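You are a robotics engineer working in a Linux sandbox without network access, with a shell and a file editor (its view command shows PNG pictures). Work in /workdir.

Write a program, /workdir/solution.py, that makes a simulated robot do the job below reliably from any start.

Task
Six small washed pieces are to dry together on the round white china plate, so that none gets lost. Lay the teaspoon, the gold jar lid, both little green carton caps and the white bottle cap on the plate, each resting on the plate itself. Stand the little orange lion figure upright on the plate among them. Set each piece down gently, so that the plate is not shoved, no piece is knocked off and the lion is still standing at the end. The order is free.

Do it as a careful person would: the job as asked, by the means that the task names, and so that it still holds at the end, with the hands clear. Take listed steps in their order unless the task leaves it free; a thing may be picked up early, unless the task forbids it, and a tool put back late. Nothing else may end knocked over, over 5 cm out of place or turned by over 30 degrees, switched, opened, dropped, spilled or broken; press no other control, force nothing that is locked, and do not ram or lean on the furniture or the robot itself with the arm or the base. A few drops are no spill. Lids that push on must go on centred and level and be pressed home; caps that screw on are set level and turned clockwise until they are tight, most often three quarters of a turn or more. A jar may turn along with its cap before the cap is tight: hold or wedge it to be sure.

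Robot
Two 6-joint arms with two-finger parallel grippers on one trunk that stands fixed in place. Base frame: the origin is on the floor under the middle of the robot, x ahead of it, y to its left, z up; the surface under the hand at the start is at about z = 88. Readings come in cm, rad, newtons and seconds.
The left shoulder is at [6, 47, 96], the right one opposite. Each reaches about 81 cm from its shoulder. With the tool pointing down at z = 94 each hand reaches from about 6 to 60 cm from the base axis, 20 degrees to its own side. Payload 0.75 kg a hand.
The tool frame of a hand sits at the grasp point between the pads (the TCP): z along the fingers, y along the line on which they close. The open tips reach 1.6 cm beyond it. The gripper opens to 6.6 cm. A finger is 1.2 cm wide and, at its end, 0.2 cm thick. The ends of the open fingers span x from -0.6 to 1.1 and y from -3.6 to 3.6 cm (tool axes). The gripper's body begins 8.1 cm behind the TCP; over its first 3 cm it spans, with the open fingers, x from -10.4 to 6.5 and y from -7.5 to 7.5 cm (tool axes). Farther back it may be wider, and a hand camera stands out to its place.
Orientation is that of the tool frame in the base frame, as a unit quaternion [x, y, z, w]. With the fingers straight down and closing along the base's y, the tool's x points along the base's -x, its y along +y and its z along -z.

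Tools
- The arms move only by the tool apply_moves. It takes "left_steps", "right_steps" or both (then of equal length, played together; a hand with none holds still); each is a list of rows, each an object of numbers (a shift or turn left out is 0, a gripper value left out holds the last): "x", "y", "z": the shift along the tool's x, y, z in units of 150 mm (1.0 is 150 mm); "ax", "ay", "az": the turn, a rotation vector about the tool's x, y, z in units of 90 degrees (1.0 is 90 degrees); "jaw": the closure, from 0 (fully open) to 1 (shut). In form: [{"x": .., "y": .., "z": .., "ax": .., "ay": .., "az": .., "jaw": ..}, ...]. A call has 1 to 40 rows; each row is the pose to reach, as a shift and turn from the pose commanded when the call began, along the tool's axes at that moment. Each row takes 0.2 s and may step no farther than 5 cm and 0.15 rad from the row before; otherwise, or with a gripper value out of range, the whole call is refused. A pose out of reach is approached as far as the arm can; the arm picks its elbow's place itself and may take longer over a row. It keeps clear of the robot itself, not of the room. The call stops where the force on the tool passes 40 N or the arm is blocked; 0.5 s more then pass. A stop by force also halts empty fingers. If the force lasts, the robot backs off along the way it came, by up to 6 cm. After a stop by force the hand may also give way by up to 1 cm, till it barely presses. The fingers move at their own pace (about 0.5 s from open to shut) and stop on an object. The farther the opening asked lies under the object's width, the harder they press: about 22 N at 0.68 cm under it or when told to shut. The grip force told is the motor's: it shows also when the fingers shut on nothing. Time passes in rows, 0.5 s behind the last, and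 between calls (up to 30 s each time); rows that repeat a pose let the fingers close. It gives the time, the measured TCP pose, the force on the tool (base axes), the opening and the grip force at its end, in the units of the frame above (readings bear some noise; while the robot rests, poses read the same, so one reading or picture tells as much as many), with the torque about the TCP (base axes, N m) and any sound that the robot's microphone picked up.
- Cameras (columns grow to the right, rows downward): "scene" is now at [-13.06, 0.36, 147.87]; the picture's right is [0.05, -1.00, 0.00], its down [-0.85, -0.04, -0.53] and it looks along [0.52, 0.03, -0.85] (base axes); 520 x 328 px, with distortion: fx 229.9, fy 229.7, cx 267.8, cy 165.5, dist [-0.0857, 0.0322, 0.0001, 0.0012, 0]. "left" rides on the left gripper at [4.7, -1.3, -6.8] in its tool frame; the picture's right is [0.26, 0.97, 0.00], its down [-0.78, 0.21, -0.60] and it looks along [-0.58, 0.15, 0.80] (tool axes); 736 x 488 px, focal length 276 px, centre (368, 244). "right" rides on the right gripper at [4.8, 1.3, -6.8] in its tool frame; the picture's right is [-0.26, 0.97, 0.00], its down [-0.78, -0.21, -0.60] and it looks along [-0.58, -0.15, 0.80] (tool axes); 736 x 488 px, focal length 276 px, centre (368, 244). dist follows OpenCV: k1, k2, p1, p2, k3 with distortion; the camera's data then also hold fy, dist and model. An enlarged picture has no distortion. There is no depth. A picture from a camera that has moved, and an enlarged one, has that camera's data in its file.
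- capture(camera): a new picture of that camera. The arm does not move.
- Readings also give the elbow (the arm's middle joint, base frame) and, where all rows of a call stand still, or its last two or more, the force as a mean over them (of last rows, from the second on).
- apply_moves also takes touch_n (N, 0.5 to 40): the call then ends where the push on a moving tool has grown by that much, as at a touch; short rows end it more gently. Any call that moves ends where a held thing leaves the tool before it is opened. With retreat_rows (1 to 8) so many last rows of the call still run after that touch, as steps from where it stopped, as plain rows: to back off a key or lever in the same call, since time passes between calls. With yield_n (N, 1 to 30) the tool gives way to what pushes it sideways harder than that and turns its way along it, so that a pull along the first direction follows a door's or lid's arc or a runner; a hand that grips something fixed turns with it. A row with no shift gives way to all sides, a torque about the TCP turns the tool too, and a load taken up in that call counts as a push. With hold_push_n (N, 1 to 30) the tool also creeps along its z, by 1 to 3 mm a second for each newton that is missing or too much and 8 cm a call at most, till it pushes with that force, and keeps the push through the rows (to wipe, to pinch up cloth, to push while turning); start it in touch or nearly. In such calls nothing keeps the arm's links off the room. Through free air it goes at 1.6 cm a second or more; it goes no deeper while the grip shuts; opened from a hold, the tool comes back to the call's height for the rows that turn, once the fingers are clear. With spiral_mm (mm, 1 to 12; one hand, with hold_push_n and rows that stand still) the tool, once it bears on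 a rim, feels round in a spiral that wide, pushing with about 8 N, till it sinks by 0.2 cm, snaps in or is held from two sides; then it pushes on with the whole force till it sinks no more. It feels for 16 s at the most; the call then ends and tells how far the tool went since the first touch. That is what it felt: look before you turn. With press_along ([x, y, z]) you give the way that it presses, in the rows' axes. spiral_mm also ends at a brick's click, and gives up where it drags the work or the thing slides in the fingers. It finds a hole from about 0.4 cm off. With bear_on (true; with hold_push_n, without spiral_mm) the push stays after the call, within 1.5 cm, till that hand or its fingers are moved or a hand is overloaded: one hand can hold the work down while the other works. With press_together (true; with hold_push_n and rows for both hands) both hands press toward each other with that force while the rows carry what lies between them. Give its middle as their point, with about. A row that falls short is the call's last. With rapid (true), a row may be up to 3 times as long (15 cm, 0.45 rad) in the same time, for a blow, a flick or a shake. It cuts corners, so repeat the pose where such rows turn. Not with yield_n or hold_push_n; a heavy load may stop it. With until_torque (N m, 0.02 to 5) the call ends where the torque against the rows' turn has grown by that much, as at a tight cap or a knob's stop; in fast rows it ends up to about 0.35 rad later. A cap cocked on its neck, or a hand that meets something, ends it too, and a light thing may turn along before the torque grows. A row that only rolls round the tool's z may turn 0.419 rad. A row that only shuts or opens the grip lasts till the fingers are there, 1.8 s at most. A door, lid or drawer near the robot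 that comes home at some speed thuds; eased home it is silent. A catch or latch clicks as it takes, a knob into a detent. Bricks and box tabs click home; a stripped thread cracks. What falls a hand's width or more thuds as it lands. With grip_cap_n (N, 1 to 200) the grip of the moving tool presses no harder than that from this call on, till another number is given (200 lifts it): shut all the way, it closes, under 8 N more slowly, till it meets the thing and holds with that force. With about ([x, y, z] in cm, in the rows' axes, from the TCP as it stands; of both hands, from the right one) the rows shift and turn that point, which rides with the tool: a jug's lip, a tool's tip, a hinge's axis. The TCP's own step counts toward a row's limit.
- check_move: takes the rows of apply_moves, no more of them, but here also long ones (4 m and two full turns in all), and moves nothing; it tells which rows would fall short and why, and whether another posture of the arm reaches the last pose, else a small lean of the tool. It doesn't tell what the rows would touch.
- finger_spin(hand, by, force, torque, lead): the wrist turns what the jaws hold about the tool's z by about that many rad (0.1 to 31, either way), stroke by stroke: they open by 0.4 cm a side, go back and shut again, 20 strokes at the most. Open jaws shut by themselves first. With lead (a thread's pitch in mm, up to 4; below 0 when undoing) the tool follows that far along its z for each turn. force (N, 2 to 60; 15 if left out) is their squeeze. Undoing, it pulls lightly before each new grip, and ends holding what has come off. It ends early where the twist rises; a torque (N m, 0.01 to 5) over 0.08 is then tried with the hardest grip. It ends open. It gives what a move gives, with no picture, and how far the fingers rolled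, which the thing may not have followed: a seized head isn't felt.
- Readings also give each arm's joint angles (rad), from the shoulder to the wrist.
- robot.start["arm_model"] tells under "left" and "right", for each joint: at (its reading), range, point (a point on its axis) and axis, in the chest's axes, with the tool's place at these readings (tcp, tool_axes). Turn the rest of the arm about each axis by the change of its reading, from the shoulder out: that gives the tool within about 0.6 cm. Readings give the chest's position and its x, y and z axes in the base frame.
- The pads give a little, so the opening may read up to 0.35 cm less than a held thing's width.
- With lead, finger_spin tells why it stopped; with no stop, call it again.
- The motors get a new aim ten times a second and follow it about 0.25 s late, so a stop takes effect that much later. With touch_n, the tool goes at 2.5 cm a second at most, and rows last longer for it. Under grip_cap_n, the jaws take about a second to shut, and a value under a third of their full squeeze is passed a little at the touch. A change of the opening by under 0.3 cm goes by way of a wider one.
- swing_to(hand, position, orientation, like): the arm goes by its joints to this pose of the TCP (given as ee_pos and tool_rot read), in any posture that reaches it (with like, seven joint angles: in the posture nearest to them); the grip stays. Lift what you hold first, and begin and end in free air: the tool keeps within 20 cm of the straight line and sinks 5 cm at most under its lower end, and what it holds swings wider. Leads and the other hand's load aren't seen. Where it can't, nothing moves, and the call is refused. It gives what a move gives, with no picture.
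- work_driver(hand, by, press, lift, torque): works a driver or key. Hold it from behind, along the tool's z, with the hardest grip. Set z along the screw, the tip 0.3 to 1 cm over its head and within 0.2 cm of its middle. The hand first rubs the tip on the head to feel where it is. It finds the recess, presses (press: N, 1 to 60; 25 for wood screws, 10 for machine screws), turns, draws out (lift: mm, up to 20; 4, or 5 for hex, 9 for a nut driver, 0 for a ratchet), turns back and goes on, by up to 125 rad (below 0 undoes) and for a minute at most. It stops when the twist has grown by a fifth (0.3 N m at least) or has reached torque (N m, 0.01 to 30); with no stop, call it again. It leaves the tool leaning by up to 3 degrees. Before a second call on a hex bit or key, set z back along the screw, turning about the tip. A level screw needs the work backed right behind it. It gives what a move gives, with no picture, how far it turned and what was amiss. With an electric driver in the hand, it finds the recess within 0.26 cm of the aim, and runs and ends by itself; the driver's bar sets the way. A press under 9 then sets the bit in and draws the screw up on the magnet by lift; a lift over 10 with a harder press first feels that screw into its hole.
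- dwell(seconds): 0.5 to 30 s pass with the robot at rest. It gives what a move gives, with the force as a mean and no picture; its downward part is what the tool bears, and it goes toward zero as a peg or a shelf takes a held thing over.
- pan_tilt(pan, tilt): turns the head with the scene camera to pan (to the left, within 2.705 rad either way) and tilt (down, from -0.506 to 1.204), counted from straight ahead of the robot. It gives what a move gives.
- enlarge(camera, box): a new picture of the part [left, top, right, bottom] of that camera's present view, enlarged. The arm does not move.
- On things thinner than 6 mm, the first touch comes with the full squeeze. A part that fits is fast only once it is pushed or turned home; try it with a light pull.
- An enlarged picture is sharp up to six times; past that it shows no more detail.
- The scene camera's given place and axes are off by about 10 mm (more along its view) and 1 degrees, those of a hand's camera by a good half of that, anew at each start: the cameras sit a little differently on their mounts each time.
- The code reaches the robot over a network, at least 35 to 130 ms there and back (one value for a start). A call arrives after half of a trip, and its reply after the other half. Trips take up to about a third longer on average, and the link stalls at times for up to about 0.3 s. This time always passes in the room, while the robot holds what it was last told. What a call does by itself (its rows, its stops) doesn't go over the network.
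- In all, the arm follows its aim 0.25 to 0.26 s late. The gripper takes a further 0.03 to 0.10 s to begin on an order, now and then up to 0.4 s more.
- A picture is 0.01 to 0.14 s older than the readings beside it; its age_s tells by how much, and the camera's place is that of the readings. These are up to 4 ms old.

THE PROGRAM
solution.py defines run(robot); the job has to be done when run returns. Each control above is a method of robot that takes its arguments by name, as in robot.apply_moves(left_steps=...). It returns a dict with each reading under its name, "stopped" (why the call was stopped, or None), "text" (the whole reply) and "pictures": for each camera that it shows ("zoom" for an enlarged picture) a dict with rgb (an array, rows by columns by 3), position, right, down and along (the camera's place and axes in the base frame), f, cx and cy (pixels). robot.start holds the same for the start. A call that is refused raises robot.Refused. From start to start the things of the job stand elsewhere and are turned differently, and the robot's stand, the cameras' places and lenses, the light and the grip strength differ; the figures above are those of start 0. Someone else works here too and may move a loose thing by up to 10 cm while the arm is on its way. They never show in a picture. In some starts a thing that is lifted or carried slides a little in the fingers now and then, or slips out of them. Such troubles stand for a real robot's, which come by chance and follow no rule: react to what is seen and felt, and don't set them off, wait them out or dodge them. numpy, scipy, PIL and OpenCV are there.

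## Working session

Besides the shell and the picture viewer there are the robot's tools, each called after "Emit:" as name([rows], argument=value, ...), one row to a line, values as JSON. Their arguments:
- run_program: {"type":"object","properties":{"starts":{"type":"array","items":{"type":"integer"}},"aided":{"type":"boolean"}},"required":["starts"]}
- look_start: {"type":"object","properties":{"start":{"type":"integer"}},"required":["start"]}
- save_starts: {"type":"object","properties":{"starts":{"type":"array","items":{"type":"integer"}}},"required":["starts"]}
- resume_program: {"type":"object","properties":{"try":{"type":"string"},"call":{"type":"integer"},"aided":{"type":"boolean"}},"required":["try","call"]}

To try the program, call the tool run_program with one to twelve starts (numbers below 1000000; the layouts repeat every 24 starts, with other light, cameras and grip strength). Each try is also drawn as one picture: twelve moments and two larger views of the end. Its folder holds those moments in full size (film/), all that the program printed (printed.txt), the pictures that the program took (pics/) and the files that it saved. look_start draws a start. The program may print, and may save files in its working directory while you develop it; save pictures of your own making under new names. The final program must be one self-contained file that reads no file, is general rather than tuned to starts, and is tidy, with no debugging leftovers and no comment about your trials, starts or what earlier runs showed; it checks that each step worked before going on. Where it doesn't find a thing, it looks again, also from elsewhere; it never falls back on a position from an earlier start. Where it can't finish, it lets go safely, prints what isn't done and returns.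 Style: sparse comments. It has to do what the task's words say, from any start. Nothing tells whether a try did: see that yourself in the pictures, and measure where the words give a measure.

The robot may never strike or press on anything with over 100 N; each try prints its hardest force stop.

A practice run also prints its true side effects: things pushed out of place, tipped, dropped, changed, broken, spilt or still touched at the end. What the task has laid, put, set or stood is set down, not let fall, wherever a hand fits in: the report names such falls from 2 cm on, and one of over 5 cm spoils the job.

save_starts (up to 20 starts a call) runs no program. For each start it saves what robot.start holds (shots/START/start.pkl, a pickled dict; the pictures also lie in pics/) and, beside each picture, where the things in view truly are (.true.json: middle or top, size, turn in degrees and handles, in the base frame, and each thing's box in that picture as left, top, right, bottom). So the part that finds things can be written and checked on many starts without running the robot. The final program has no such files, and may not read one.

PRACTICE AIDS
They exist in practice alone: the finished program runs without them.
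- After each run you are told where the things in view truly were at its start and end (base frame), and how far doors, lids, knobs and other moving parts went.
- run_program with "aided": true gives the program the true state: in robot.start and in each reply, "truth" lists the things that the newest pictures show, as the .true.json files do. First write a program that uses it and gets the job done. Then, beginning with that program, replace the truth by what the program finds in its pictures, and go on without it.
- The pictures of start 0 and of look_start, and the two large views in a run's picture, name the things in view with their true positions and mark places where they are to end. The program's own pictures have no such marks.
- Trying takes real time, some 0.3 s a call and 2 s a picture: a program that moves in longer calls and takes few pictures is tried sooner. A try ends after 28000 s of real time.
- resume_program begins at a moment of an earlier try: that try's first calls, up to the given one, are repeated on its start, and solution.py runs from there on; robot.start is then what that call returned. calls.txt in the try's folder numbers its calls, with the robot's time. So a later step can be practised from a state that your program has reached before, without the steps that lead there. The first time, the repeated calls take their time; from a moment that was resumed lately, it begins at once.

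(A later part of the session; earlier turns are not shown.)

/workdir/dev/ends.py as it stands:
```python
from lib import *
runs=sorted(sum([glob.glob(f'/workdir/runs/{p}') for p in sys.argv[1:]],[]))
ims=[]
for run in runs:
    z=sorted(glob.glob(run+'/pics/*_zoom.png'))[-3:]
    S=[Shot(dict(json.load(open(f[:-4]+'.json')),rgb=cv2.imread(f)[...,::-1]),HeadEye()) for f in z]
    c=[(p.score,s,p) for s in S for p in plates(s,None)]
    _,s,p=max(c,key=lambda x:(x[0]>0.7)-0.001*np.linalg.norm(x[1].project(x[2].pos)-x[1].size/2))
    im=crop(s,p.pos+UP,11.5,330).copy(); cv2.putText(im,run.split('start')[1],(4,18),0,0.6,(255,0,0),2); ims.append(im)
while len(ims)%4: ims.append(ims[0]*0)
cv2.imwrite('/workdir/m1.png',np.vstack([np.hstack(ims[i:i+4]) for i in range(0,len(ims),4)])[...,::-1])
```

View /workdir/m1.png

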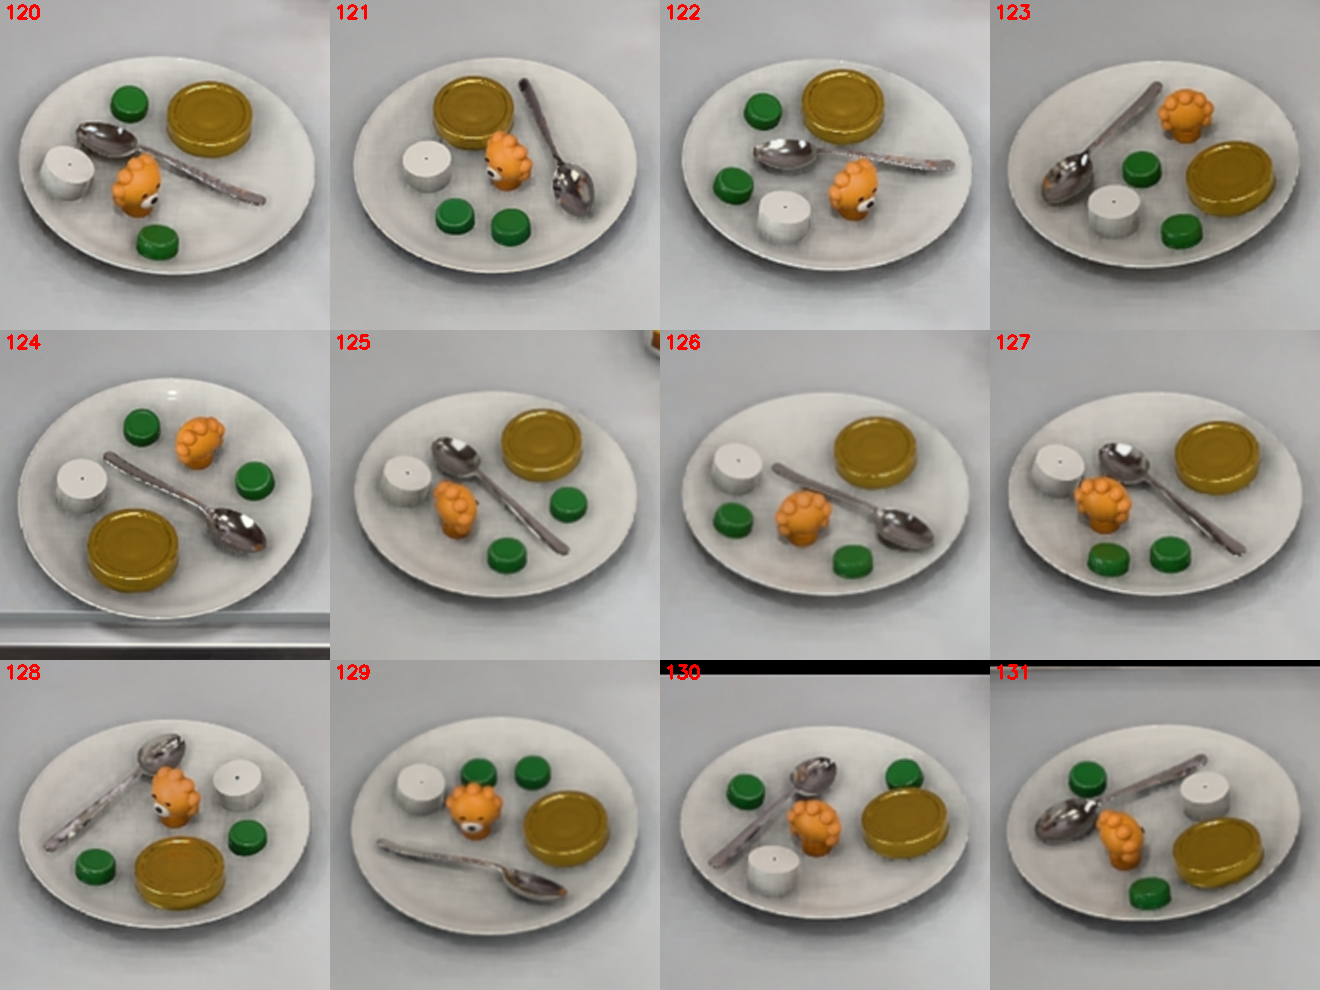

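Emit:
run_program(starts=[132,133,134,135,136,137,138,139,140,141,142,143])

```text
start 132: the program ran to its end; ended at 329 s after 192 calls; force stops 0; side effects: none; picture: runs/022_start132/film.png
truly, at the start (base frame, cm): teaspoon middle [32.9, -24.9, 88.7], turned 53.0 degrees; side plate middle [46.9, 0.5, 89.0], turned -5.0 degrees; lid middle [50.0, -17.0, 88.7], turned -90.0 degrees; lid middle [39.0, 21.0, 88.5], turned -90.0 degrees; lid middle [40.0, -15.0, 88.5], turned -90.0 degrees; washing-up liquid cap middle [30.0, 17.0, 88.9], turned -90.0 degrees; lion straw topper middle [38.0, 27.0, 90.0], turned -85.0 degrees; top linen unit drawer middle [42.1, 9.1, 77.2], slid to 0.0 (shut 0.0, open 38.5); kitchen roll middle [65.0, 31.0, 99.5], turned -90.0 degrees; spray bottle middle [65.0, -17.0, 101.5], turned -90.0 degrees
truly, at the end (base frame, cm): teaspoon middle [43.6, 3.3, 89.7], turned 43.0 degrees; side plate middle [46.9, 0.5, 89.0], turned -5.0 degrees; lid middle [47.1, -4.4, 89.6], turned -44.0 degrees; lid middle [46.2, 1.3, 89.2], turned -66.0 degrees; lid middle [41.7, -2.5, 89.4], turned -81.0 degrees; washing-up liquid cap middle [51.7, 5.3, 89.9], turned -50.0 degrees; lion straw topper middle [50.8, 0.7, 90.6], turned -116.0 degrees; kitchen roll middle [65.0, 31.0, 99.5], turned -90.0 degrees; pure water lever middle [64.0, -47.8, 93.0], turned to 0.0 degrees (shut 0.0, open 80.0)
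truly, parts that move: top linen unit drawer slides from 0 (shut) to 385 (open) mm: 0 at the start, 0 to 0 on the way, 0 at the end; pure water lever turns from 0 (shut) to 80 (open) degrees: 0 at the start, 0 to 0 on the way, 0 at the end; spray bottle trigger turns from 0 (shut) to 20 (open) degrees: -0 at the start, -0 to -0 on the way, -0 at the end; second linen unit drawer slides from 0 (shut) to 385 (open) mm: 0 at the start, 0 to 0 on the way, 0 at the end; filtered water lever turns from 0 (shut) to 80 (open) degrees: 0 at the start, 0 to 0 on the way, 0 at the end
All six pieces are on the plate, and the lion stands.

start 133: the program ran to its end; ended at 839 s after 395 calls; force stops 0; side effects: none; picture: runs/022_start133/film.png
truly, at the start (base frame, cm): teaspoon middle [42.2, -34.2, 88.7], turned -1.0 degrees; side plate middle [53.5, 2.7, 89.0], turned -169.0 degrees; lid middle [50.0, -22.0, 88.7], turned -90.0 degrees; lid middle [39.0, 16.0, 88.5], turned -90.0 degrees; lid middle [40.0, -20.0, 88.5], turned -90.0 degrees; washing-up liquid cap middle [30.0, 12.0, 88.9], turned -90.0 degrees; lion straw topper middle [35.5, 10.5, 90.0], turned -24.0 degrees; spray bottle trigger middle [65.0, -18.3, 110.5], turned to -0.0 degrees (shut 0.0, open 20.0); top linen unit drawer middle [42.1, 4.1, 77.2], slid to 0.0 (shut 0.0, open 38.5); spray bottle middle [65.0, -22.0, 101.5], turned -90.0 degrees; kitchen roll middle [65.0, 26.0, 99.5], turned -90.0 degrees
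truly, at the end (base frame, cm): teaspoon middle [49.8, 3.8, 89.8], turned 46.0 degrees; side plate middle [53.5, 2.7, 89.0], turned -169.0 degrees; lid middle [50.4, -2.0, 89.8], turned -74.0 degrees; lid middle [48.5, 7.1, 89.5], turned -56.0 degrees; lid middle [55.4, -3.9, 89.5], turned -75.0 degrees; washing-up liquid cap middle [58.5, -1.8, 89.9], turned -118.0 degrees; lion straw topper middle [54.8, 2.7, 90.6], turned -68.0 degrees
truly, parts that move: spray bottle trigger turns from 0 (shut) to 20 (open) degrees: -0 at the start, -0 to -0 on the way, -0 at the end; top linen unit drawer slides from 0 (shut) to 385 (open) mm: 0 at the start, 0 to 0 on the way, 0 at the end; pure water lever turns from 0 (shut) to 80 (open) degrees: 0 at the start, 0 to 0 on the way, 0 at the end; second linen unit drawer slides from 0 (shut) to 385 (open) mm: 0 at the start, 0 to 0 on the way, 0 at the end; filtered water lever turns from 0 (shut) to 80 (open) degrees: 0 at the start, 0 to 0 on the way, 0 at the end
the white bottle cap is not where it was
the white bottle cap is not where it was
the white bottle cap is not where it was
the white bottle cap is not where it was
the white bottle cap is not where it was
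the white bottle cap is not where it was
the white bottle cap is not where it was
the white bottle cap is not where it was
the white bottle cap is not where it was
the white bottle cap is not where it was
the white bottle cap is not where it was
the white bottle cap is not where it was
All six pieces are on the plate, and the lion stands.

start 134: the program ran to its end; ended at 336 s after 193 calls; force stops 0; side effects: none; picture: runs/022_start134/film.png
truly, at the start (base frame, cm): teaspoon middle [32.6, -23.1, 88.7], turned -155.0 degrees; side plate middle [42.4, 5.4, 89.0], turned -91.0 degrees; lid middle [50.0, -12.0, 88.7], turned -90.0 degrees; lid middle [39.0, 26.0, 88.5], turned -90.0 degrees; lid middle [40.0, -10.0, 88.5], turned -90.0 degrees; washing-up liquid cap middle [30.0, 22.0, 88.9], turned -90.0 degrees; lion straw topper middle [51.6, 25.1, 90.0], turned -38.0 degrees; top linen unit drawer middle [42.1, 14.1, 77.2], slid to 0.0 (shut 0.0, open 38.5); spray bottle trigger middle [65.0, -8.3, 110.5], turned to -0.0 degrees (shut 0.0, open 20.0); spray bottle middle [65.0, -12.0, 101.5], turned -90.0 degrees; kitchen roll middle [65.0, 36.0, 99.5], turned -90.0 degrees
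truly, at the end (base frame, cm): teaspoon middle [39.1, 7.3, 89.6], turned -123.0 degrees; side plate middle [42.4, 5.4, 89.0], turned -91.0 degrees; lid middle [41.6, 0.5, 89.6], turned -75.0 degrees; lid middle [47.8, 6.5, 89.2], turned -67.0 degrees; lid middle [47.2, 2.3, 89.2], turned -104.0 degrees; washing-up liquid cap middle [46.0, 10.5, 89.8], turned -156.0 degrees; lion straw topper middle [42.9, 6.7, 90.6], turned -94.0 degrees; kitchen roll middle [65.0, 36.0, 99.5], turned -90.0 degrees; pure water lever middle [64.0, -42.7, 93.0], turned to 0.0 degrees (shut 0.0, open 80.0); filtered water lever middle [64.0, -50.4, 93.0], turned to 0.0 degrees (shut 0.0, open 80.0); tap spout middle [58.5, -70.8, 116.5], turned to 0.0 degrees (shut -35.0, open 75.0); pink hand towel middle [26.5, -58.5, 72.3], its own corners [[24.6, -48.9, 59.8], [25.5, -68.4, 59.8], [27.6, -67.9, 65.1], [27.8, -48.6, 65.2]], 8% lying open
truly, parts that move: top linen unit drawer slides from 0 (shut) to 385 (open) mm: 0 at the start, 0 to 0 on the way, 0 at the end; spray bottle trigger turns from 0 (shut) to 20 (open) degrees: -0 at the start, -0 to -0 on the way, -0 at the end; pure water lever turns from 0 (shut) to 80 (open) degrees: 0 at the start, 0 to 0 on the way, 0 at the end; filtered water lever turns from 0 (shut) to 80 (open) degrees: 0 at the start, 0 to 0 on the way, 0 at the end; second linen unit drawer slides from 0 (shut) to 385 (open) mm: 0 at the start, 0 to 0 on the way, 0 at the end; tap spout turns from -35 (shut) to 75 (open) degrees: 0 at the start, 0 to 0 on the way, 0 at the end
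All six pieces are on the plate, and the lion stands.

start 135: the program ran to its end; ended at 370 s after 211 calls; force stops 0; side effects: none; picture: runs/022_start135/film.png
truly, at the start (base frame, cm): teaspoon middle [27.7, -28.7, 88.7], turned 97.0 degrees; side plate middle [37.7, 1.4, 89.0], turned -162.0 degrees; lid middle [50.0, -17.0, 88.7], turned -90.0 degrees; lid middle [39.0, 21.0, 88.5], turned -90.0 degrees; lid middle [40.0, -15.0, 88.5], turned -90.0 degrees; washing-up liquid cap middle [30.0, 17.0, 88.9], turned -90.0 degrees; lion straw topper middle [47.0, 25.3, 90.0], turned -53.0 degrees; top linen unit drawer middle [42.1, 9.1, 77.2], slid to 0.0 (shut 0.0, open 38.5); kitchen roll middle [65.0, 31.0, 99.5], turned -90.0 degrees; spray bottle trigger middle [65.0, -13.3, 110.5], turned to -0.0 degrees (shut 0.0, open 20.0); spray bottle middle [65.0, -17.0, 101.5], turned -90.0 degrees
truly, at the end (base frame, cm): teaspoon middle [42.0, 0.5, 89.7], turned -101.0 degrees; side plate middle [37.7, 1.4, 89.0], turned -162.0 degrees; lid middle [33.5, 4.0, 89.6], turned -46.0 degrees; lid middle [39.0, 2.1, 89.2], turned -71.0 degrees; lid middle [31.9, -1.4, 89.4], turned -89.0 degrees; washing-up liquid cap middle [39.2, 6.5, 89.5], turned -141.0 degrees; lion straw topper middle [36.3, -2.0, 90.6], turned -84.0 degrees; kitchen roll middle [65.0, 31.0, 99.5], turned -90.0 degrees; pure water lever middle [64.0, -47.8, 93.0], turned to 0.0 degrees (shut 0.0, open 80.0)
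truly, parts that move: top linen unit drawer slides from 0 (shut) to 385 (open) mm: 0 at the start, 0 to 0 on the way, 0 at the end; spray bottle trigger turns from 0 (shut) to 20 (open) degrees: -0 at the start, -0 to -0 on the way, -0 at the end; pure water lever turns from 0 (shut) to 80 (open) degrees: 0 at the start, 0 to 0 on the way, 0 at the end; second linen unit drawer slides from 0 (shut) to 385 (open) mm: 0 at the start, 0 to 0 on the way, 0 at the end; filtered water lever turns from 0 (shut) to 80 (open) degrees: 0 at the start, 0 to 0 on the way, 0 at the end
All six pieces are on the plate, and the lion stands.

start 136: the program ran to its end; ended at 336 s after 192 calls; force stops 0; side effects: none; picture: runs/022_start136/film.png
truly, at the start (base frame, cm): teaspoon middle [27.4, -27.2, 88.7], turned -96.0 degrees; side plate middle [35.6, 3.1, 89.0], turned -176.0 degrees; lid middle [50.0, -17.0, 88.7], turned -90.0 degrees; lid middle [39.0, 21.0, 88.5], turned -90.0 degrees; lid middle [40.0, -15.0, 88.5], turned -90.0 degrees; washing-up liquid cap middle [30.0, 17.0, 88.9], turned -90.0 degrees; lion straw topper middle [59.1, 11.4, 90.0], turned -20.0 degrees; top linen unit drawer middle [42.1, 9.1, 77.2], slid to 0.0 (shut 0.0, open 38.5); spray bottle trigger middle [65.0, -13.3, 110.5], turned to -0.0 degrees (shut 0.0, open 20.0); spray bottle middle [65.0, -17.0, 101.5], turned -90.0 degrees
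truly, at the end (base frame, cm): teaspoon middle [31.9, 4.4, 89.6], turned -109.0 degrees; side plate middle [35.6, 3.1, 89.0], turned -176.0 degrees; lid middle [35.9, -2.0, 89.7], turned -69.0 degrees; lid middle [41.3, 0.0, 89.5], turned -54.0 degrees; lid middle [40.7, 4.3, 89.2], turned -58.0 degrees; washing-up liquid cap middle [38.8, 8.2, 89.8], turned -146.0 degrees; lion straw topper middle [35.8, 4.3, 90.6], turned -73.0 degrees; kitchen roll middle [65.0, 31.0, 99.5], turned -90.0 degrees; pure water lever middle [64.0, -47.7, 93.0], turned to 0.0 degrees (shut 0.0, open 80.0)
truly, parts that move: top linen unit drawer slides from 0 (shut) to 385 (open) mm: 0 at the start, 0 to 0 on the way, 0 at the end; spray bottle trigger turns from 0 (shut) to 20 (open) degrees: -0 at the start, -0 to -0 on the way, -0 at the end; pure water lever turns from 0 (shut) to 80 (open) degrees: 0 at the start, 0 to 0 on the way, 0 at the end; second linen unit drawer slides from 0 (shut) to 385 (open) mm: 0 at the start, 0 to 0 on the way, 0 at the end; filtered water lever turns from 0 (shut) to 80 (open) degrees: 0 at the start, 0 to 0 on the way, 0 at the end
All six pieces are on the plate, and the lion stands.

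start 137: the program ran to its end; ended at 345 s after 193 calls; force stops 0; side effects: none; picture: runs/022_start137/film.png
truly, at the start (base frame, cm): teaspoon middle [41.4, -34.1, 88.7], turned 74.0 degrees; side plate middle [49.5, -6.0, 89.0], turned -4.0 degrees; lid middle [50.0, -22.0, 88.7], turned -90.0 degrees; lid middle [39.0, 16.0, 88.5], turned -90.0 degrees; lid middle [40.0, -20.0, 88.5], turned -90.0 degrees; washing-up liquid cap middle [30.0, 12.0, 88.9], turned -90.0 degrees; lion straw topper middle [57.6, 8.4, 90.0], turned 54.0 degrees; top linen unit drawer middle [42.1, 4.1, 77.2], slid to 0.0 (shut 0.0, open 38.5); spray bottle trigger middle [65.0, -18.3, 110.5], turned to -0.0 degrees (shut 0.0, open 20.0); spray bottle middle [65.0, -22.0, 101.5], turned -90.0 degrees; heater power button middle [45.4, -31.3, 144.0], slid to -0.0 (shut 0.0, open 0.4); kitchen roll middle [65.0, 26.0, 99.5], turned -90.0 degrees
truly, at the end (base frame, cm): teaspoon middle [49.6, -5.9, 89.3], turned 53.0 degrees; side plate middle [49.5, -6.0, 89.0], turned -4.0 degrees; lid middle [54.2, -8.0, 89.7], turned -100.0 degrees; lid middle [42.5, -6.7, 89.5], turned -85.0 degrees; lid middle [49.5, -11.3, 89.2], turned -55.0 degrees; washing-up liquid cap middle [48.8, 0.4, 89.9], turned -94.0 degrees; lion straw topper middle [45.9, -3.8, 90.6], turned 74.0 degrees; heater temperature dial middle [44.8, -46.5, 143.0], turned to 0.0 degrees (shut -45.0, open 45.0); kitchen roll middle [65.0, 26.0, 99.5], turned -90.0 degrees; pure water lever middle [64.0, -52.8, 93.0], turned to 0.0 degrees (shut 0.0, open 80.0)
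truly, parts that move: top linen unit drawer slides from 0 (shut) to 385 (open) mm: 0 at the start, 0 to 0 on the way, 0 at the end; spray bottle trigger turns from 0 (shut) to 20 (open) degrees: -0 at the start, -0 to -0 on the way, -0 at the end; heater power button slides from 0 (shut) to 4 (open) mm: -0 at the start, -0 to -0 on the way, -0 at the end; heater temperature dial turns from -45 (shut) to 45 (open) degrees: 0 at the start, 0 to 0 on the way, 0 at the end; pure water lever turns from 0 (shut) to 80 (open) degrees: 0 at the start, 0 to 0 on the way, 0 at the end; second linen unit drawer slides from 0 (shut) to 385 (open) mm: 0 at the start, 0 to 0 on the way, 0 at the end; filtered water lever turns from 0 (shut) to 80 (open) degrees: 0 at the start, 0 to 0 on the way, 0 at the end
All six pieces are on the plate, and the lion stands.

start 138: the program ran to its end; ended at 333 s after 198 calls; force stops 0; side effects: none; picture: runs/022_start138/film.png
truly, at the start (base frame, cm): teaspoon middle [31.8, -22.9, 88.7], turned -116.0 degrees; side plate middle [43.1, 3.5, 89.0], turned 4.0 degrees; lid middle [50.0, -17.0, 88.7], turned -90.0 degrees; lid middle [39.0, 21.0, 88.5], turned -90.0 degrees; lid middle [40.0, -15.0, 88.5], turned -90.0 degrees; washing-up liquid cap middle [30.0, 17.0, 88.9], turned -90.0 degrees; lion straw topper middle [59.7, 14.4, 90.0], turned -61.0 degrees; top linen unit drawer middle [42.1, 9.1, 77.2], slid to 0.0 (shut 0.0, open 38.5); spray bottle trigger middle [65.0, -13.3, 110.5], turned to -0.0 degrees (shut 0.0, open 20.0); heater power button middle [45.4, -26.3, 144.0], slid to -0.0 (shut 0.0, open 0.4); spray bottle middle [65.0, -17.0, 101.5], turned -90.0 degrees; kitchen roll middle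 [65.0, 31.0, 99.5], turned -90.0 degrees
truly, at the end (base frame, cm): teaspoon middle [42.8, 3.2, 89.3], turned -128.0 degrees; side plate middle [43.1, 3.5, 89.0], turned 4.0 degrees; lid middle [46.3, -0.6, 89.7], turned -41.0 degrees; lid middle [36.8, 2.4, 89.4], turned -107.0 degrees; lid middle [36.6, 6.6, 89.6], turned -124.0 degrees; washing-up liquid cap middle [48.7, 4.9, 89.8], turned -102.0 degrees; lion straw topper middle [41.1, 7.1, 90.6], turned -43.0 degrees; kitchen roll middle [65.0, 31.0, 99.5], turned -90.0 degrees; pure water lever middle [64.0, -47.8, 93.0], turned to 0.0 degrees (shut 0.0, open 80.0)
truly, parts that move: top linen unit drawer slides from 0 (shut) to 385 (open) mm: 0 at the start, 0 to 0 on the way, 0 at the end; spray bottle trigger turns from 0 (shut) to 20 (open) degrees: -0 at the start, -0 to -0 on the way, -0 at the end; heater power button slides from 0 (shut) to 4 (open) mm: -0 at the start, -0 to -0 on the way, -0 at the end; heater temperature dial turns from -45 (shut) to 45 (open) degrees: 0 at the start, 0 to 0 on the way, 0 at the end; pure water lever turns from 0 (shut) to 80 (open) degrees: 0 at the start, 0 to 0 on the way, 0 at the end; second linen unit drawer slides from 0 (shut) to 385 (open) mm: 0 at the start, 0 to 0 on the way, 0 at the end; filtered water lever turns from 0 (shut) to 80 (open) degrees: 0 at the start, 0 to 0 on the way, 0 at the end
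All six pieces are on the plate, and the lion stands.

start 139: the program ran to its end; ended at 331 s after 190 calls; force stops 0; side effects: none; picture: runs/022_start139/film.png
truly, at the start (base frame, cm): teaspoon middle [31.4, -26.5, 88.7], turned 42.0 degrees; side plate middle [45.0, 3.9, 89.0], turned 1.0 degrees; lid middle [50.0, -17.0, 88.7], turned -90.0 degrees; lid middle [39.0, 21.0, 88.5], turned -90.0 degrees; lid middle [40.0, -15.0, 88.5], turned -90.0 degrees; washing-up liquid cap middle [30.0, 17.0, 88.9], turned -90.0 degrees; lion straw topper middle [36.1, 26.1, 90.0], turned -108.0 degrees; top linen unit drawer middle [42.1, 9.1, 77.2], slid to 0.0 (shut 0.0, open 38.5); spray bottle trigger middle [65.0, -13.3, 110.5], turned to -0.0 degrees (shut 0.0, open 20.0); spray bottle middle [65.0, -17.0, 101.5], turned -90.0 degrees; kitchen roll middle [65.0, 31.0, 99.5], turned -90.0 degrees
truly, at the end (base frame, cm): teaspoon middle [44.1, 3.2, 89.5], turned 41.0 degrees; side plate middle [45.0, 3.9, 89.0], turned 1.0 degrees; lid middle [47.3, -0.9, 89.7], turned -61.0 degrees; lid middle [45.3, 9.8, 89.4], turned -127.0 degrees; lid middle [38.9, 3.1, 89.4], turned -128.0 degrees; washing-up liquid cap middle [51.3, 3.7, 89.8], turned -117.0 degrees; lion straw topper middle [41.8, 6.1, 90.6], turned -69.0 degrees; kitchen roll middle [65.0, 31.0, 99.5], turned -90.0 degrees; pure water lever middle [64.0, -47.7, 93.0], turned to 0.0 degrees (shut 0.0, open 80.0)
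truly, parts that move: top linen unit drawer slides from 0 (shut) to 385 (open) mm: 0 at the start, 0 to 0 on the way, 0 at the end; spray bottle trigger turns from 0 (shut) to 20 (open) degrees: -0 at the start, -0 to -0 on the way, -0 at the end; pure water lever turns from 0 (shut) to 80 (open) degrees: 0 at the start, 0 to 0 on the way, 0 at the end; second linen unit drawer slides from 0 (shut) to 385 (open) mm: 0 at the start, 0 to 0 on the way, 0 at the end; filtered water lever turns from 0 (shut) to 80 (open) degrees: 0 at the start, 0 to 0 on the way, 0 at the end
All six pieces are on the plate, and the lion stands.

start 140: the program ran to its end; ended at 334 s after 192 calls; force stops 0; side effects: none; picture: runs/022_start140/film.png
truly, at the start (base frame, cm): teaspoon middle [36.8, -24.3, 88.7], turned -124.0 degrees; side plate middle [39.9, 0.1, 89.0], turned 174.0 degrees; lid middle [50.0, -17.0, 88.7], turned -90.0 degrees; lid middle [39.0, 21.0, 88.5], turned -90.0 degrees; lid middle [40.0, -15.0, 88.5], turned -90.0 degrees; washing-up liquid cap middle [30.0, 17.0, 88.9], turned -90.0 degrees; lion straw topper middle [53.8, 27.4, 90.0], turned 101.0 degrees; top linen unit drawer middle [42.1, 9.1, 77.2], slid to 0.0 (shut 0.0, open 38.5); spray bottle trigger middle [65.0, -13.3, 110.5], turned to -0.0 degrees (shut 0.0, open 20.0); kitchen roll middle [65.0, 31.0, 99.5], turned -90.0 degrees; spray bottle middle [65.0, -17.0, 101.5], turned -90.0 degrees
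truly, at the end (base frame, cm): teaspoon middle [42.1, -1.0, 89.4], turned -92.0 degrees; side plate middle [39.9, 0.1, 89.0], turned 174.0 degrees; lid middle [36.4, -3.8, 89.7], turned -69.0 degrees; lid middle [39.2, 6.9, 89.5], turned -118.0 degrees; lid middle [45.9, 2.8, 89.5], turned -99.0 degrees; washing-up liquid cap middle [45.7, -1.6, 89.8], turned -72.0 degrees; lion straw topper middle [37.0, 2.7, 90.6], turned 50.0 degrees; heater temperature dial middle [44.8, -41.5, 143.0], turned to 0.0 degrees (shut -45.0, open 45.0); kitchen roll middle [65.0, 31.0, 99.5], turned -90.0 degrees; pure water lever middle [64.0, -47.8, 93.0], turned to 0.0 degrees (shut 0.0, open 80.0)
truly, parts that move: top linen unit drawer slides from 0 (shut) to 385 (open) mm: 0 at the start, 0 to 0 on the way, 0 at the end; spray bottle trigger turns from 0 (shut) to 20 (open) degrees: -0 at the start, -0 to -0 on the way, -0 at the end; heater temperature dial turns from -45 (shut) to 45 (open) degrees: 0 at the start, 0 to 0 on the way, 0 at the end; pure water lever turns from 0 (shut) to 80 (open) degrees: 0 at the start, 0 to 0 on the way, 0 at the end; second linen unit drawer slides from 0 (shut) to 385 (open) mm: 0 at the start, 0 to 0 on the way, 0 at the end; filtered water lever turns from 0 (shut) to 80 (open) degrees: 0 at the start, 0 to 0 on the way, 0 at the end
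All six pieces are on the plate, and the lion stands.

start 141: the program ran to its end; ended at 313 s after 188 calls; force stops 0; side effects: none; picture: runs/022_start141/film.png
truly, at the start (base frame, cm): teaspoon middle [31.7, -29.1, 88.7], turned -50.0 degrees; side plate middle [45.0, 6.7, 89.0], turned 88.0 degrees; lid middle [50.0, -17.0, 88.7], turned -90.0 degrees; lid middle [39.0, 21.0, 88.5], turned -90.0 degrees; lid middle [40.0, -15.0, 88.5], turned -90.0 degrees; washing-up liquid cap middle [30.0, 17.0, 88.9], turned -90.0 degrees; lion straw topper middle [59.3, 17.0, 90.0], turned -94.0 degrees; top linen unit drawer middle [42.1, 9.1, 77.2], slid to 0.0 (shut 0.0, open 38.5); spray bottle trigger middle [65.0, -13.3, 110.5], turned to -0.0 degrees (shut 0.0, open 20.0); spray bottle middle [65.0, -17.0, 101.5], turned -90.0 degrees; kitchen roll middle [65.0, 31.0, 99.5], turned -90.0 degrees
truly, at the end (base frame, cm): teaspoon middle [46.8, 3.2, 89.6], turned 42.0 degrees; side plate middle [45.0, 6.7, 89.0], turned 88.0 degrees; lid middle [41.4, 4.5, 89.5], turned -71.0 degrees; lid middle [50.0, 11.2, 89.5], turned -90.0 degrees; lid middle [48.8, 1.1, 89.5], turned -50.0 degrees; washing-up liquid cap middle [41.1, 10.6, 89.7], turned -102.0 degrees; lion straw topper middle [46.1, 9.0, 90.6], turned -72.0 degrees; kitchen roll middle [65.0, 31.0, 99.5], turned -90.0 degrees
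truly, parts that move: top linen unit drawer slides from 0 (shut) to 385 (open) mm: 0 at the start, 0 to 0 on the way, 0 at the end; spray bottle trigger turns from 0 (shut) to 20 (open) degrees: -0 at the start, -0 to -0 on the way, -0 at the end; heater temperature dial turns from -45 (shut) to 45 (open) degrees: 0 at the start, 0 to 0 on the way, 0 at the end; pure water lever turns from 0 (shut) to 80 (open) degrees: 0 at the start, 0 to 0 on the way, 0 at the end; second linen unit drawer slides from 0 (shut) to 385 (open) mm: 0 at the start, 0 to 0 on the way, 0 at the end; filtered water lever turns from 0 (shut) to 80 (open) degrees: 0 at the start, 0 to 0 on the way, 0 at the end
All six pieces are on the plate, and the lion stands.

start 142: the program ran to its end; ended at 335 s after 189 calls; force stops 0; side effects: none; picture: runs/022_start142/film.png
truly, at the start (base frame, cm): teaspoon middle [29.7, -25.4, 88.7], turned -55.0 degrees; side plate middle [44.8, -4.4, 89.0], turned -177.0 degrees; lid middle [50.0, -22.0, 88.7], turned -90.0 degrees; lid middle [39.0, 16.0, 88.5], turned -90.0 degrees; lid middle [40.0, -20.0, 88.5], turned -90.0 degrees; washing-up liquid cap middle [30.0, 12.0, 88.9], turned -90.0 degrees; lion straw topper middle [55.8, 26.9, 90.0], turned 66.0 degrees; top linen unit drawer middle [42.1, 4.1, 77.2], slid to 0.0 (shut 0.0, open 38.5); spray bottle middle [65.0, -22.0, 101.5], turned -90.0 degrees; kitchen roll middle [65.0, 26.0, 99.5], turned -90.0 degrees
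truly, at the end (base frame, cm): teaspoon middle [41.6, -6.4, 89.6], turned -72.0 degrees; side plate middle [44.9, -4.5, 89.0], turned -175.0 degrees; lid middle [49.5, -3.3, 89.6], turned -92.0 degrees; lid middle [38.0, -5.6, 89.5], turned -54.0 degrees; lid middle [47.1, -8.8, 89.2], turned -86.0 degrees; washing-up liquid cap middle [46.9, 2.1, 90.0], turned -118.0 degrees; lion straw topper middle [43.6, -1.5, 90.6], turned 70.0 degrees
truly, parts that move: top linen unit drawer slides from 0 (shut) to 385 (open) mm: 0 at the start, 0 to 0 on the way, 0 at the end; pure water lever turns from 0 (shut) to 80 (open) degrees: 0 at the start, 0 to 0 on the way, 0 at the end; spray bottle trigger turns from 0 (shut) to 20 (open) degrees: -0 at the start, -0 to -0 on the way, -0 at the end; second linen unit drawer slides from 0 (shut) to 385 (open) mm: 0 at the start, 0 to 0 on the way, 0 at the end; filtered water lever turns from 0 (shut) to 80 (open) degrees: 0 at the start, 0 to 0 on the way, 0 at the end
All six pieces are on the plate, and the lion stands.

start 143: the program ran to its end; ended at 356 s after 202 calls; force stops 0; side effects: none; picture: runs/022_start143/film.png
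truly, at the start (base frame, cm): teaspoon middle [38.6, -24.9, 88.7], turned -34.0 degrees; side plate middle [47.0, 5.5, 89.0], turned -172.0 degrees; lid middle [50.0, -17.0, 88.7], turned -90.0 degrees; lid middle [39.0, 21.0, 88.5], turned -90.0 degrees; lid middle [40.0, -15.0, 88.5], turned -90.0 degrees; washing-up liquid cap middle [30.0, 17.0, 88.9], turned -90.0 degrees; lion straw topper middle [61.8, 18.6, 90.0], turned -107.0 degrees; top linen unit drawer middle [42.1, 9.1, 77.2], slid to 0.0 (shut 0.0, open 38.5); spray bottle trigger middle [65.0, -13.3, 110.5], turned to -0.0 degrees (shut 0.0, open 20.0); spray bottle middle [65.0, -17.0, 101.5], turned -90.0 degrees; kitchen roll middle [65.0, 31.0, 99.5], turned -90.0 degrees; heater power button middle [45.4, -26.3, 144.0], slid to -0.0 (shut 0.0, open 0.4)
truly, at the end (base frame, cm): teaspoon middle [49.3, 2.3, 89.7], turned 53.0 degrees; side plate middle [47.0, 5.5, 89.0], turned -172.0 degrees; lid middle [45.0, 4.4, 89.3], turned -72.0 degrees; lid middle [41.5, 8.8, 89.4], turned -83.0 degrees; lid middle [39.8, 5.3, 89.6], turned -109.0 degrees; washing-up liquid cap middle [44.6, 11.6, 89.9], turned -123.0 degrees; lion straw topper middle [48.7, 9.3, 90.6], turned -118.0 degrees; heater temperature dial middle [44.8, -41.5, 143.0], turned to 0.0 degrees (shut -45.0, open 45.0); heater power button middle [45.4, -26.3, 144.0], slid to -0.0 (shut 0.0, open 0.4); kitchen roll middle [65.0, 31.0, 99.5], turned -90.0 degrees; pure water lever middle [64.0, -47.8, 93.0], turned to 0.0 degrees (shut 0.0, open 80.0)
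truly, parts that move: top linen unit drawer slides from 0 (shut) to 385 (open) mm: 0 at the start, 0 to 0 on the way, 0 at the end; spray bottle trigger turns from 0 (shut) to 20 (open) degrees: -0 at the start, -0 to -0 on the way, -0 at the end; heater power button slides from 0 (shut) to 4 (open) mm: -0 at the start, -0 to -0 on the way, -0 at the end; heater temperature dial turns from -45 (shut) to 45 (open) degrees: 0 at the start, 0 to 0 on the way, 0 at the end; pure water lever turns from 0 (shut) to 80 (open) degrees: 0 at the start, 0 to 0 on the way, 0 at the end; second linen unit drawer slides from 0 (shut) to 385 (open) mm: 0 at the start, 0 to 0 on the way, 0 at the end; filtered water lever turns from 0 (shut) to 80 (open) degrees: 0 at the start, 0 to 0 on the way, 0 at the end
the lion is not where it was
All six pieces are on the plate, and the lion stands.
```

```bash
cd /workdir/dev; export OMP_NUM_THREADS=1 OPENBLAS_NUM_THREADS=1; cmp ../solution.py final_v7.py && echo same; python ends.py '022_*'; ls ../runs/022_start133/pics | grep png | tr '\n' ' ' | sed 's/.png//g'
```

```text
same
000_left 000_right 000_scene 004_scene 005_zoom 006_zoom 007_zoom 008_zoom 011_left 013_left 016_left 018_left 021_left 023_left 026_left 030_right 033_right 036_right 038_right 041_right 043_right 046_right 048_zoom 049_zoom 050_zoom 051_zoom 054_right 056_right 064_right 065_zoom 066_right 068_right 076_zoom 077_zoom 078_zoom 079_zoom 081_right 084_right 091_right 092_zoom 101_zoom 102_zoom 103_zoom 104_zoom 107_left 109_left 116_left 117_zoom 118_left 120_left 129_zoom 130_zoom 131_zoom 132_zoom 135_right 137_right 144_right 145_zoom 146_right 148_right 156_zoom 157_zoom 158_zoom 159_zoom 161_left 163_left 167_zoom 168_zoom 169_zoom 170_zoom 172_left 175_left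 178_left 181_left 184_zoom 185_zoom 186_zoom 187_zoom 190_left 192_left 196_left 198_left 201_zoom 202_zoom 203_zoom 204_zoom 207_left 209_left 213_left 215_left 221_left 222_zoom 223_left 225_left 233_zoom 234_zoom 235_zoom 236_zoom 238_left 241_left 244_left 246_zoom 247_zoom 248_zoom 249_zoom 252_left 254_left 256_left 258_left 262_left 264_left 267_zoom 268_zoom 269_zoom 270_zoom 272_left 274_left 277_left 279_left 282_left 284_left 288_zoom 289_zoom 290_zoom 291_zoom 293_left 295_left 297_left 299_left 303_left 305_left 308_zoom 309_zoom 310_zoom 311_zoom 313_left 316_left 318_left 320_left 323_left 326_zoom 327_zoom 328_zoom 329_zoom 331_left 333_left 335_left 337_left 341_left 343_left 346_zoom 347_zoom 348_zoom 349_zoom 351_left 353_left 355_left 358_left 361_left 363_zoom 364_zoom 365_zoom 366_zoom 368_left 370_left 373_left 375_left 378_left 380_zoom 381_zoom 382_zoom 383_zoom 385_left 388_left 390_left 392_left 395_left 397_zoom 398_zoom 399_zoom 400_zoom 402_left 405_left 407_left 409_left 413_right 415_right 422_right 423_zoom 432_zoom 433_zoom 434_zoom 435_zoom 437_left 439_left 
```

View /workdir/m1.png

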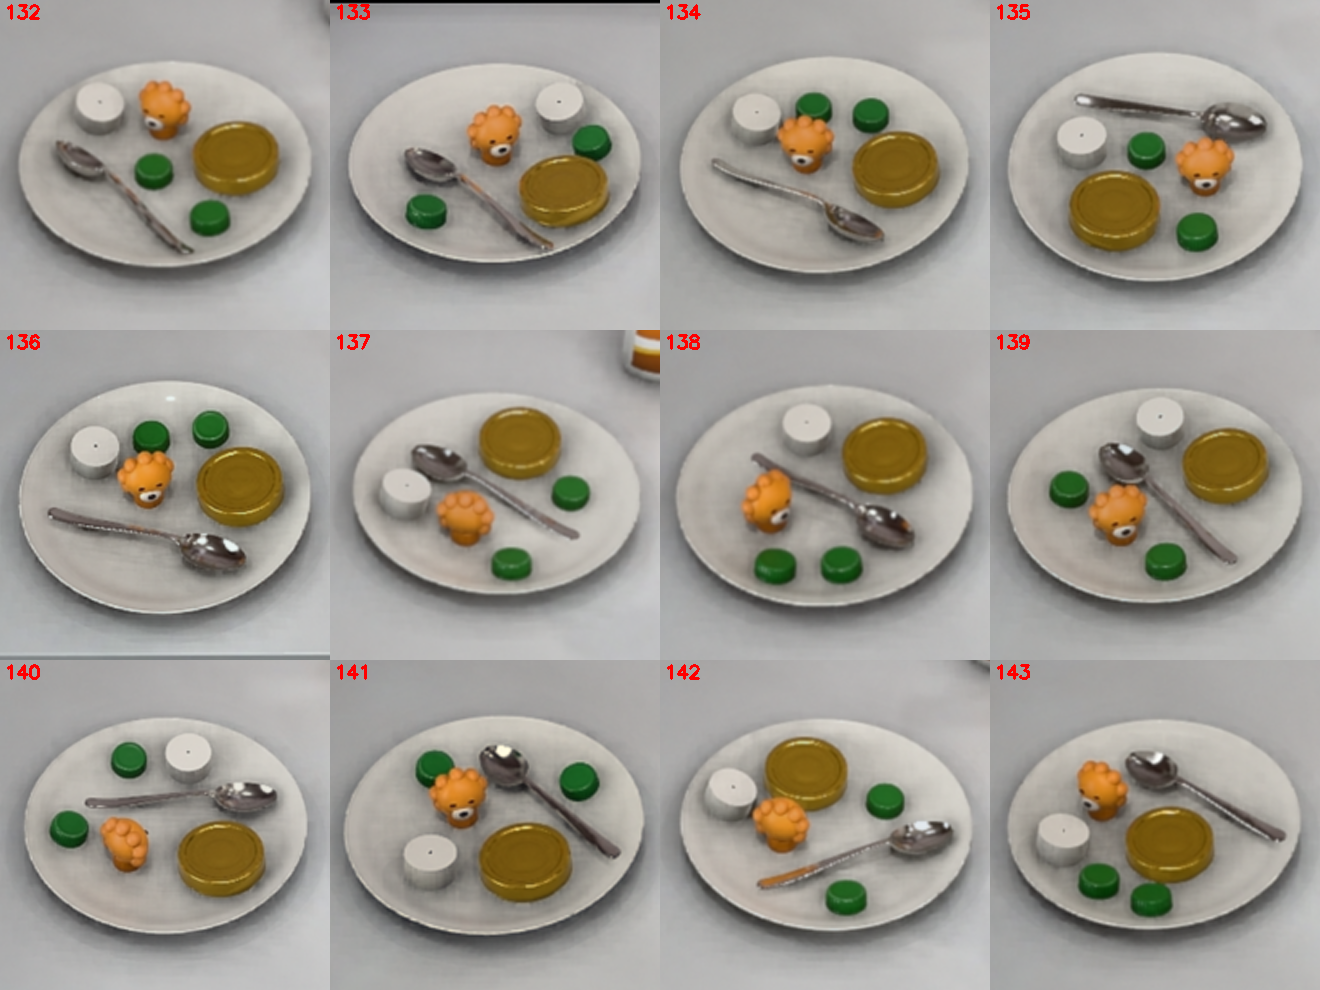

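```bash
cd /workdir/runs/022_start133/pics; python - <<'E'
import cv2,numpy as np
n=['161_left','163_left','178_left','181_left','196_left','198_left','241_left','244_left','413_right','415_right','172_left','175_left']
ims=[]
for f in n:
    im=cv2.resize(cv2.imread(f+'.png'),(442,293),interpolation=cv2.INTER_AREA); cv2.putText(im,f,(4,18),0,0.6,(0,0,255),2); ims.append(im)
cv2.imwrite('/workdir/m1.png',np.vstack([np.hstack(ims[i:i+3]) for i in range(0,12,3)]))
E
```

```text
(no output)
```

View /workdir/m1.png

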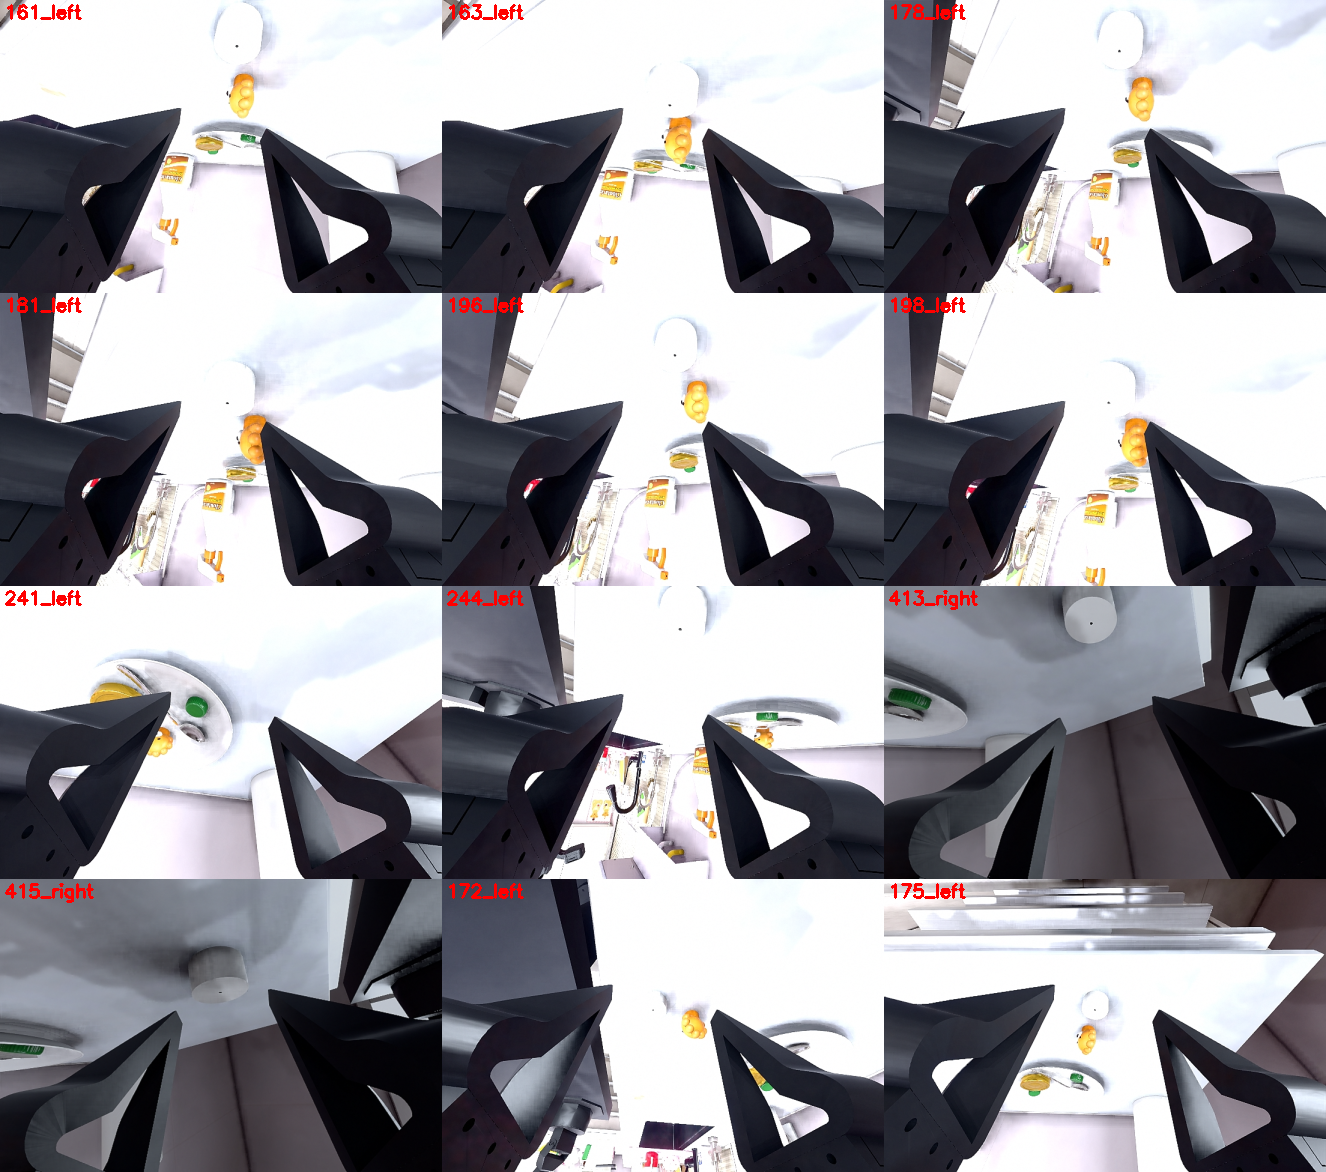

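```bash
cd /workdir; python - <<'E'
import cv2,numpy as np,glob,re
rows={}
for d in sorted(glob.glob('runs/*_start*'))+sorted(glob.glob('shots/*')):
    s=int(re.findall(r'\d+$',d)[0]); r=[]
    for c in('scene','left','right'):
        f=glob.glob(f'{d}/pics/000_{c}.png')
        if not f: break
        im=cv2.imread(f[0]).min(2); r+= [np.percentile(im,85),(im>=250).mean()]
    if len(r)==6: rows[s]=r
A=np.array([[s]+r for s,r in rows.items()]); print(len(A))
for k,c in enumerate(('scene','left','right')):
    print(c,'p85 pct',np.percentile(A[:,1+2*k],[0,5,25,50,75,95,100]))
    o=np.argsort(-A[:,2+2*k]-A[:,1+2*k]/1e4)[:6]; print('   top',[(int(A[i,0]),int(A[i,1+2*k]),round(A[i,2+2*k],2)) for i in o])
    o=np.argsort(A[:,1+2*k])[:4]; print('   low',[(int(A[i,0]),int(A[i,1+2*k])) for i in o])
E
ls shots | wc -l; cat runs/022_start133/pics/161_left.json
```

```text
74
scene p85 pct [146.   155.3  167.   178.5  190.75 206.8  225.  ]
   top [(18, 225, np.float64(0.09)), (1, 199, np.float64(0.08)), (25, 190, np.float64(0.06)), (45, 201, np.float64(0.04)), (19, 214, np.float64(0.04)), (16, 185, np.float64(0.04))]
   low [(28, 146), (123, 146), (130, 149), (114, 154)]
left p85 pct [142.   159.65 174.75 187.   200.5  221.   255.  ]
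   top [(133, 255, np.float64(0.43)), (122, 218, np.float64(0.06)), (45, 225, np.float64(0.04)), (9, 230, np.float64(0.04)), (17, 218, np.float64(0.02)), (46, 221, np.float64(0.02))]
   low [(26, 142), (5, 153), (136, 153), (13, 159)]
right p85 pct [153.   165.65 178.25 191.   204.25 221.4  254.  ]
   top [(114, 254, np.float64(0.19)), (11, 238, np.float64(0.11)), (26, 219, np.float64(0.06)), (22, 215, np.float64(0.05)), (7, 220, np.float64(0.05)), (38, 217, np.float64(0.03))]
   low [(34, 153), (16, 155), (141, 159), (5, 165)]
24
{"position": [22.89, 16.83, 100.09], "right": [0.4187, 0.8904, -0.1785], "down": [0.3593, 0.0182, 0.933], "along": [0.834, -0.4547, -0.3123], "f": 275.6, "cx": 368.0, "cy": 244.0, "age_s": 0.048}
```

Emit:
save_starts(starts=[1000,1001,1002,1003,1004,1005,1006,1007,1008,1009,1010,1011,1012,1013,1014,1015,1016,1017,1018,1019])

```text
shots/1000: start.pkl, pics/000_scene.true.json, pics/000_right.true.json, pics/000_left.true.json
shots/1001: start.pkl, pics/000_scene.true.json, pics/000_right.true.json, pics/000_left.true.json
shots/1002: start.pkl, pics/000_scene.true.json, pics/000_right.true.json, pics/000_left.true.json
shots/1003: start.pkl, pics/000_scene.true.json, pics/000_right.true.json, pics/000_left.true.json
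shots/1004: start.pkl, pics/000_scene.true.json, pics/000_right.true.json, pics/000_left.true.json
shots/1005: start.pkl, pics/000_scene.true.json, pics/000_right.true.json, pics/000_left.true.json
shots/1006: start.pkl, pics/000_scene.true.json, pics/000_right.true.json, pics/000_left.true.json
shots/1007: start.pkl, pics/000_scene.true.json, pics/000_right.true.json, pics/000_left.true.json
shots/1008: start.pkl, pics/000_scene.true.json, pics/000_right.true.json, pics/000_left.true.json
shots/1009: start.pkl, pics/000_scene.true.json, pics/000_right.true.json, pics/000_left.true.json
shots/1010: start.pkl, pics/000_scene.true.json, pics/000_right.true.json, pics/000_left.true.json
shots/1011: start.pkl, pics/000_scene.true.json, pics/000_right.true.json, pics/000_left.true.json
shots/1012: start.pkl, pics/000_scene.true.json, pics/000_right.true.json, pics/000_left.true.json
shots/1013: start.pkl, pics/000_scene.true.json, pics/000_right.true.json, pics/000_left.true.json
shots/1014: start.pkl, pics/000_scene.true.json, pics/000_right.true.json, pics/000_left.true.json
shots/1015: start.pkl, pics/000_scene.true.json, pics/000_right.true.json, pics/000_left.true.json
shots/1016: start.pkl, pics/000_scene.true.json, pics/000_right.true.json, pics/000_left.true.json
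shots/1017: start.pkl, pics/000_scene.true.json, pics/000_right.true.json, pics/000_left.true.json
shots/1018: start.pkl, pics/000_scene.true.json, pics/000_right.true.json, pics/000_left.true.json
shots/1019: start.pkl, pics/000_scene.true.json, pics/000_right.true.json, pics/000_left.true.json
```

Emit:
save_starts(starts=[1020,1021,1022,1023,1024,1025,1026,1027,1028,1029,1030,1031,1032,1033,1034,1035,1036,1037,1038,1039])

```text
shots/1020: start.pkl, pics/000_scene.true.json, pics/000_right.true.json, pics/000_left.true.json
shots/1021: start.pkl, pics/000_scene.true.json, pics/000_right.true.json, pics/000_left.true.json
shots/1022: start.pkl, pics/000_scene.true.json, pics/000_right.true.json, pics/000_left.true.json
shots/1023: start.pkl, pics/000_scene.true.json, pics/000_right.true.json, pics/000_left.true.json
shots/1024: start.pkl, pics/000_scene.true.json, pics/000_right.true.json, pics/000_left.true.json
shots/1025: start.pkl, pics/000_scene.true.json, pics/000_right.true.json, pics/000_left.true.json
shots/1026: start.pkl, pics/000_scene.true.json, pics/000_right.true.json, pics/000_left.true.json
shots/1027: start.pkl, pics/000_scene.true.json, pics/000_right.true.json, pics/000_left.true.json
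shots/1028: start.pkl, pics/000_scene.true.json, pics/000_right.true.json, pics/000_left.true.json
shots/1029: start.pkl, pics/000_scene.true.json, pics/000_right.true.json, pics/000_left.true.json
shots/1030: start.pkl, pics/000_scene.true.json, pics/000_right.true.json, pics/000_left.true.json
shots/1031: start.pkl, pics/000_scene.true.json, pics/000_right.true.json, pics/000_left.true.json
shots/1032: start.pkl, pics/000_scene.true.json, pics/000_right.true.json, pics/000_left.true.json
shots/1033: start.pkl, pics/000_scene.true.json, pics/000_right.true.json, pics/000_left.true.json
shots/1034: start.pkl, pics/000_scene.true.json, pics/000_right.true.json, pics/000_left.true.json
shots/1035: start.pkl, pics/000_scene.true.json, pics/000_right.true.json, pics/000_left.true.json
shots/1036: start.pkl, pics/000_scene.true.json, pics/000_right.true.json, pics/000_left.true.json
shots/1037: start.pkl, pics/000_scene.true.json, pics/000_right.true.json, pics/000_left.true.json
shots/1038: start.pkl, pics/000_scene.true.json, pics/000_right.true.json, pics/000_left.true.json
shots/1039: start.pkl, pics/000_scene.true.json, pics/000_right.true.json, pics/000_left.true.json
```

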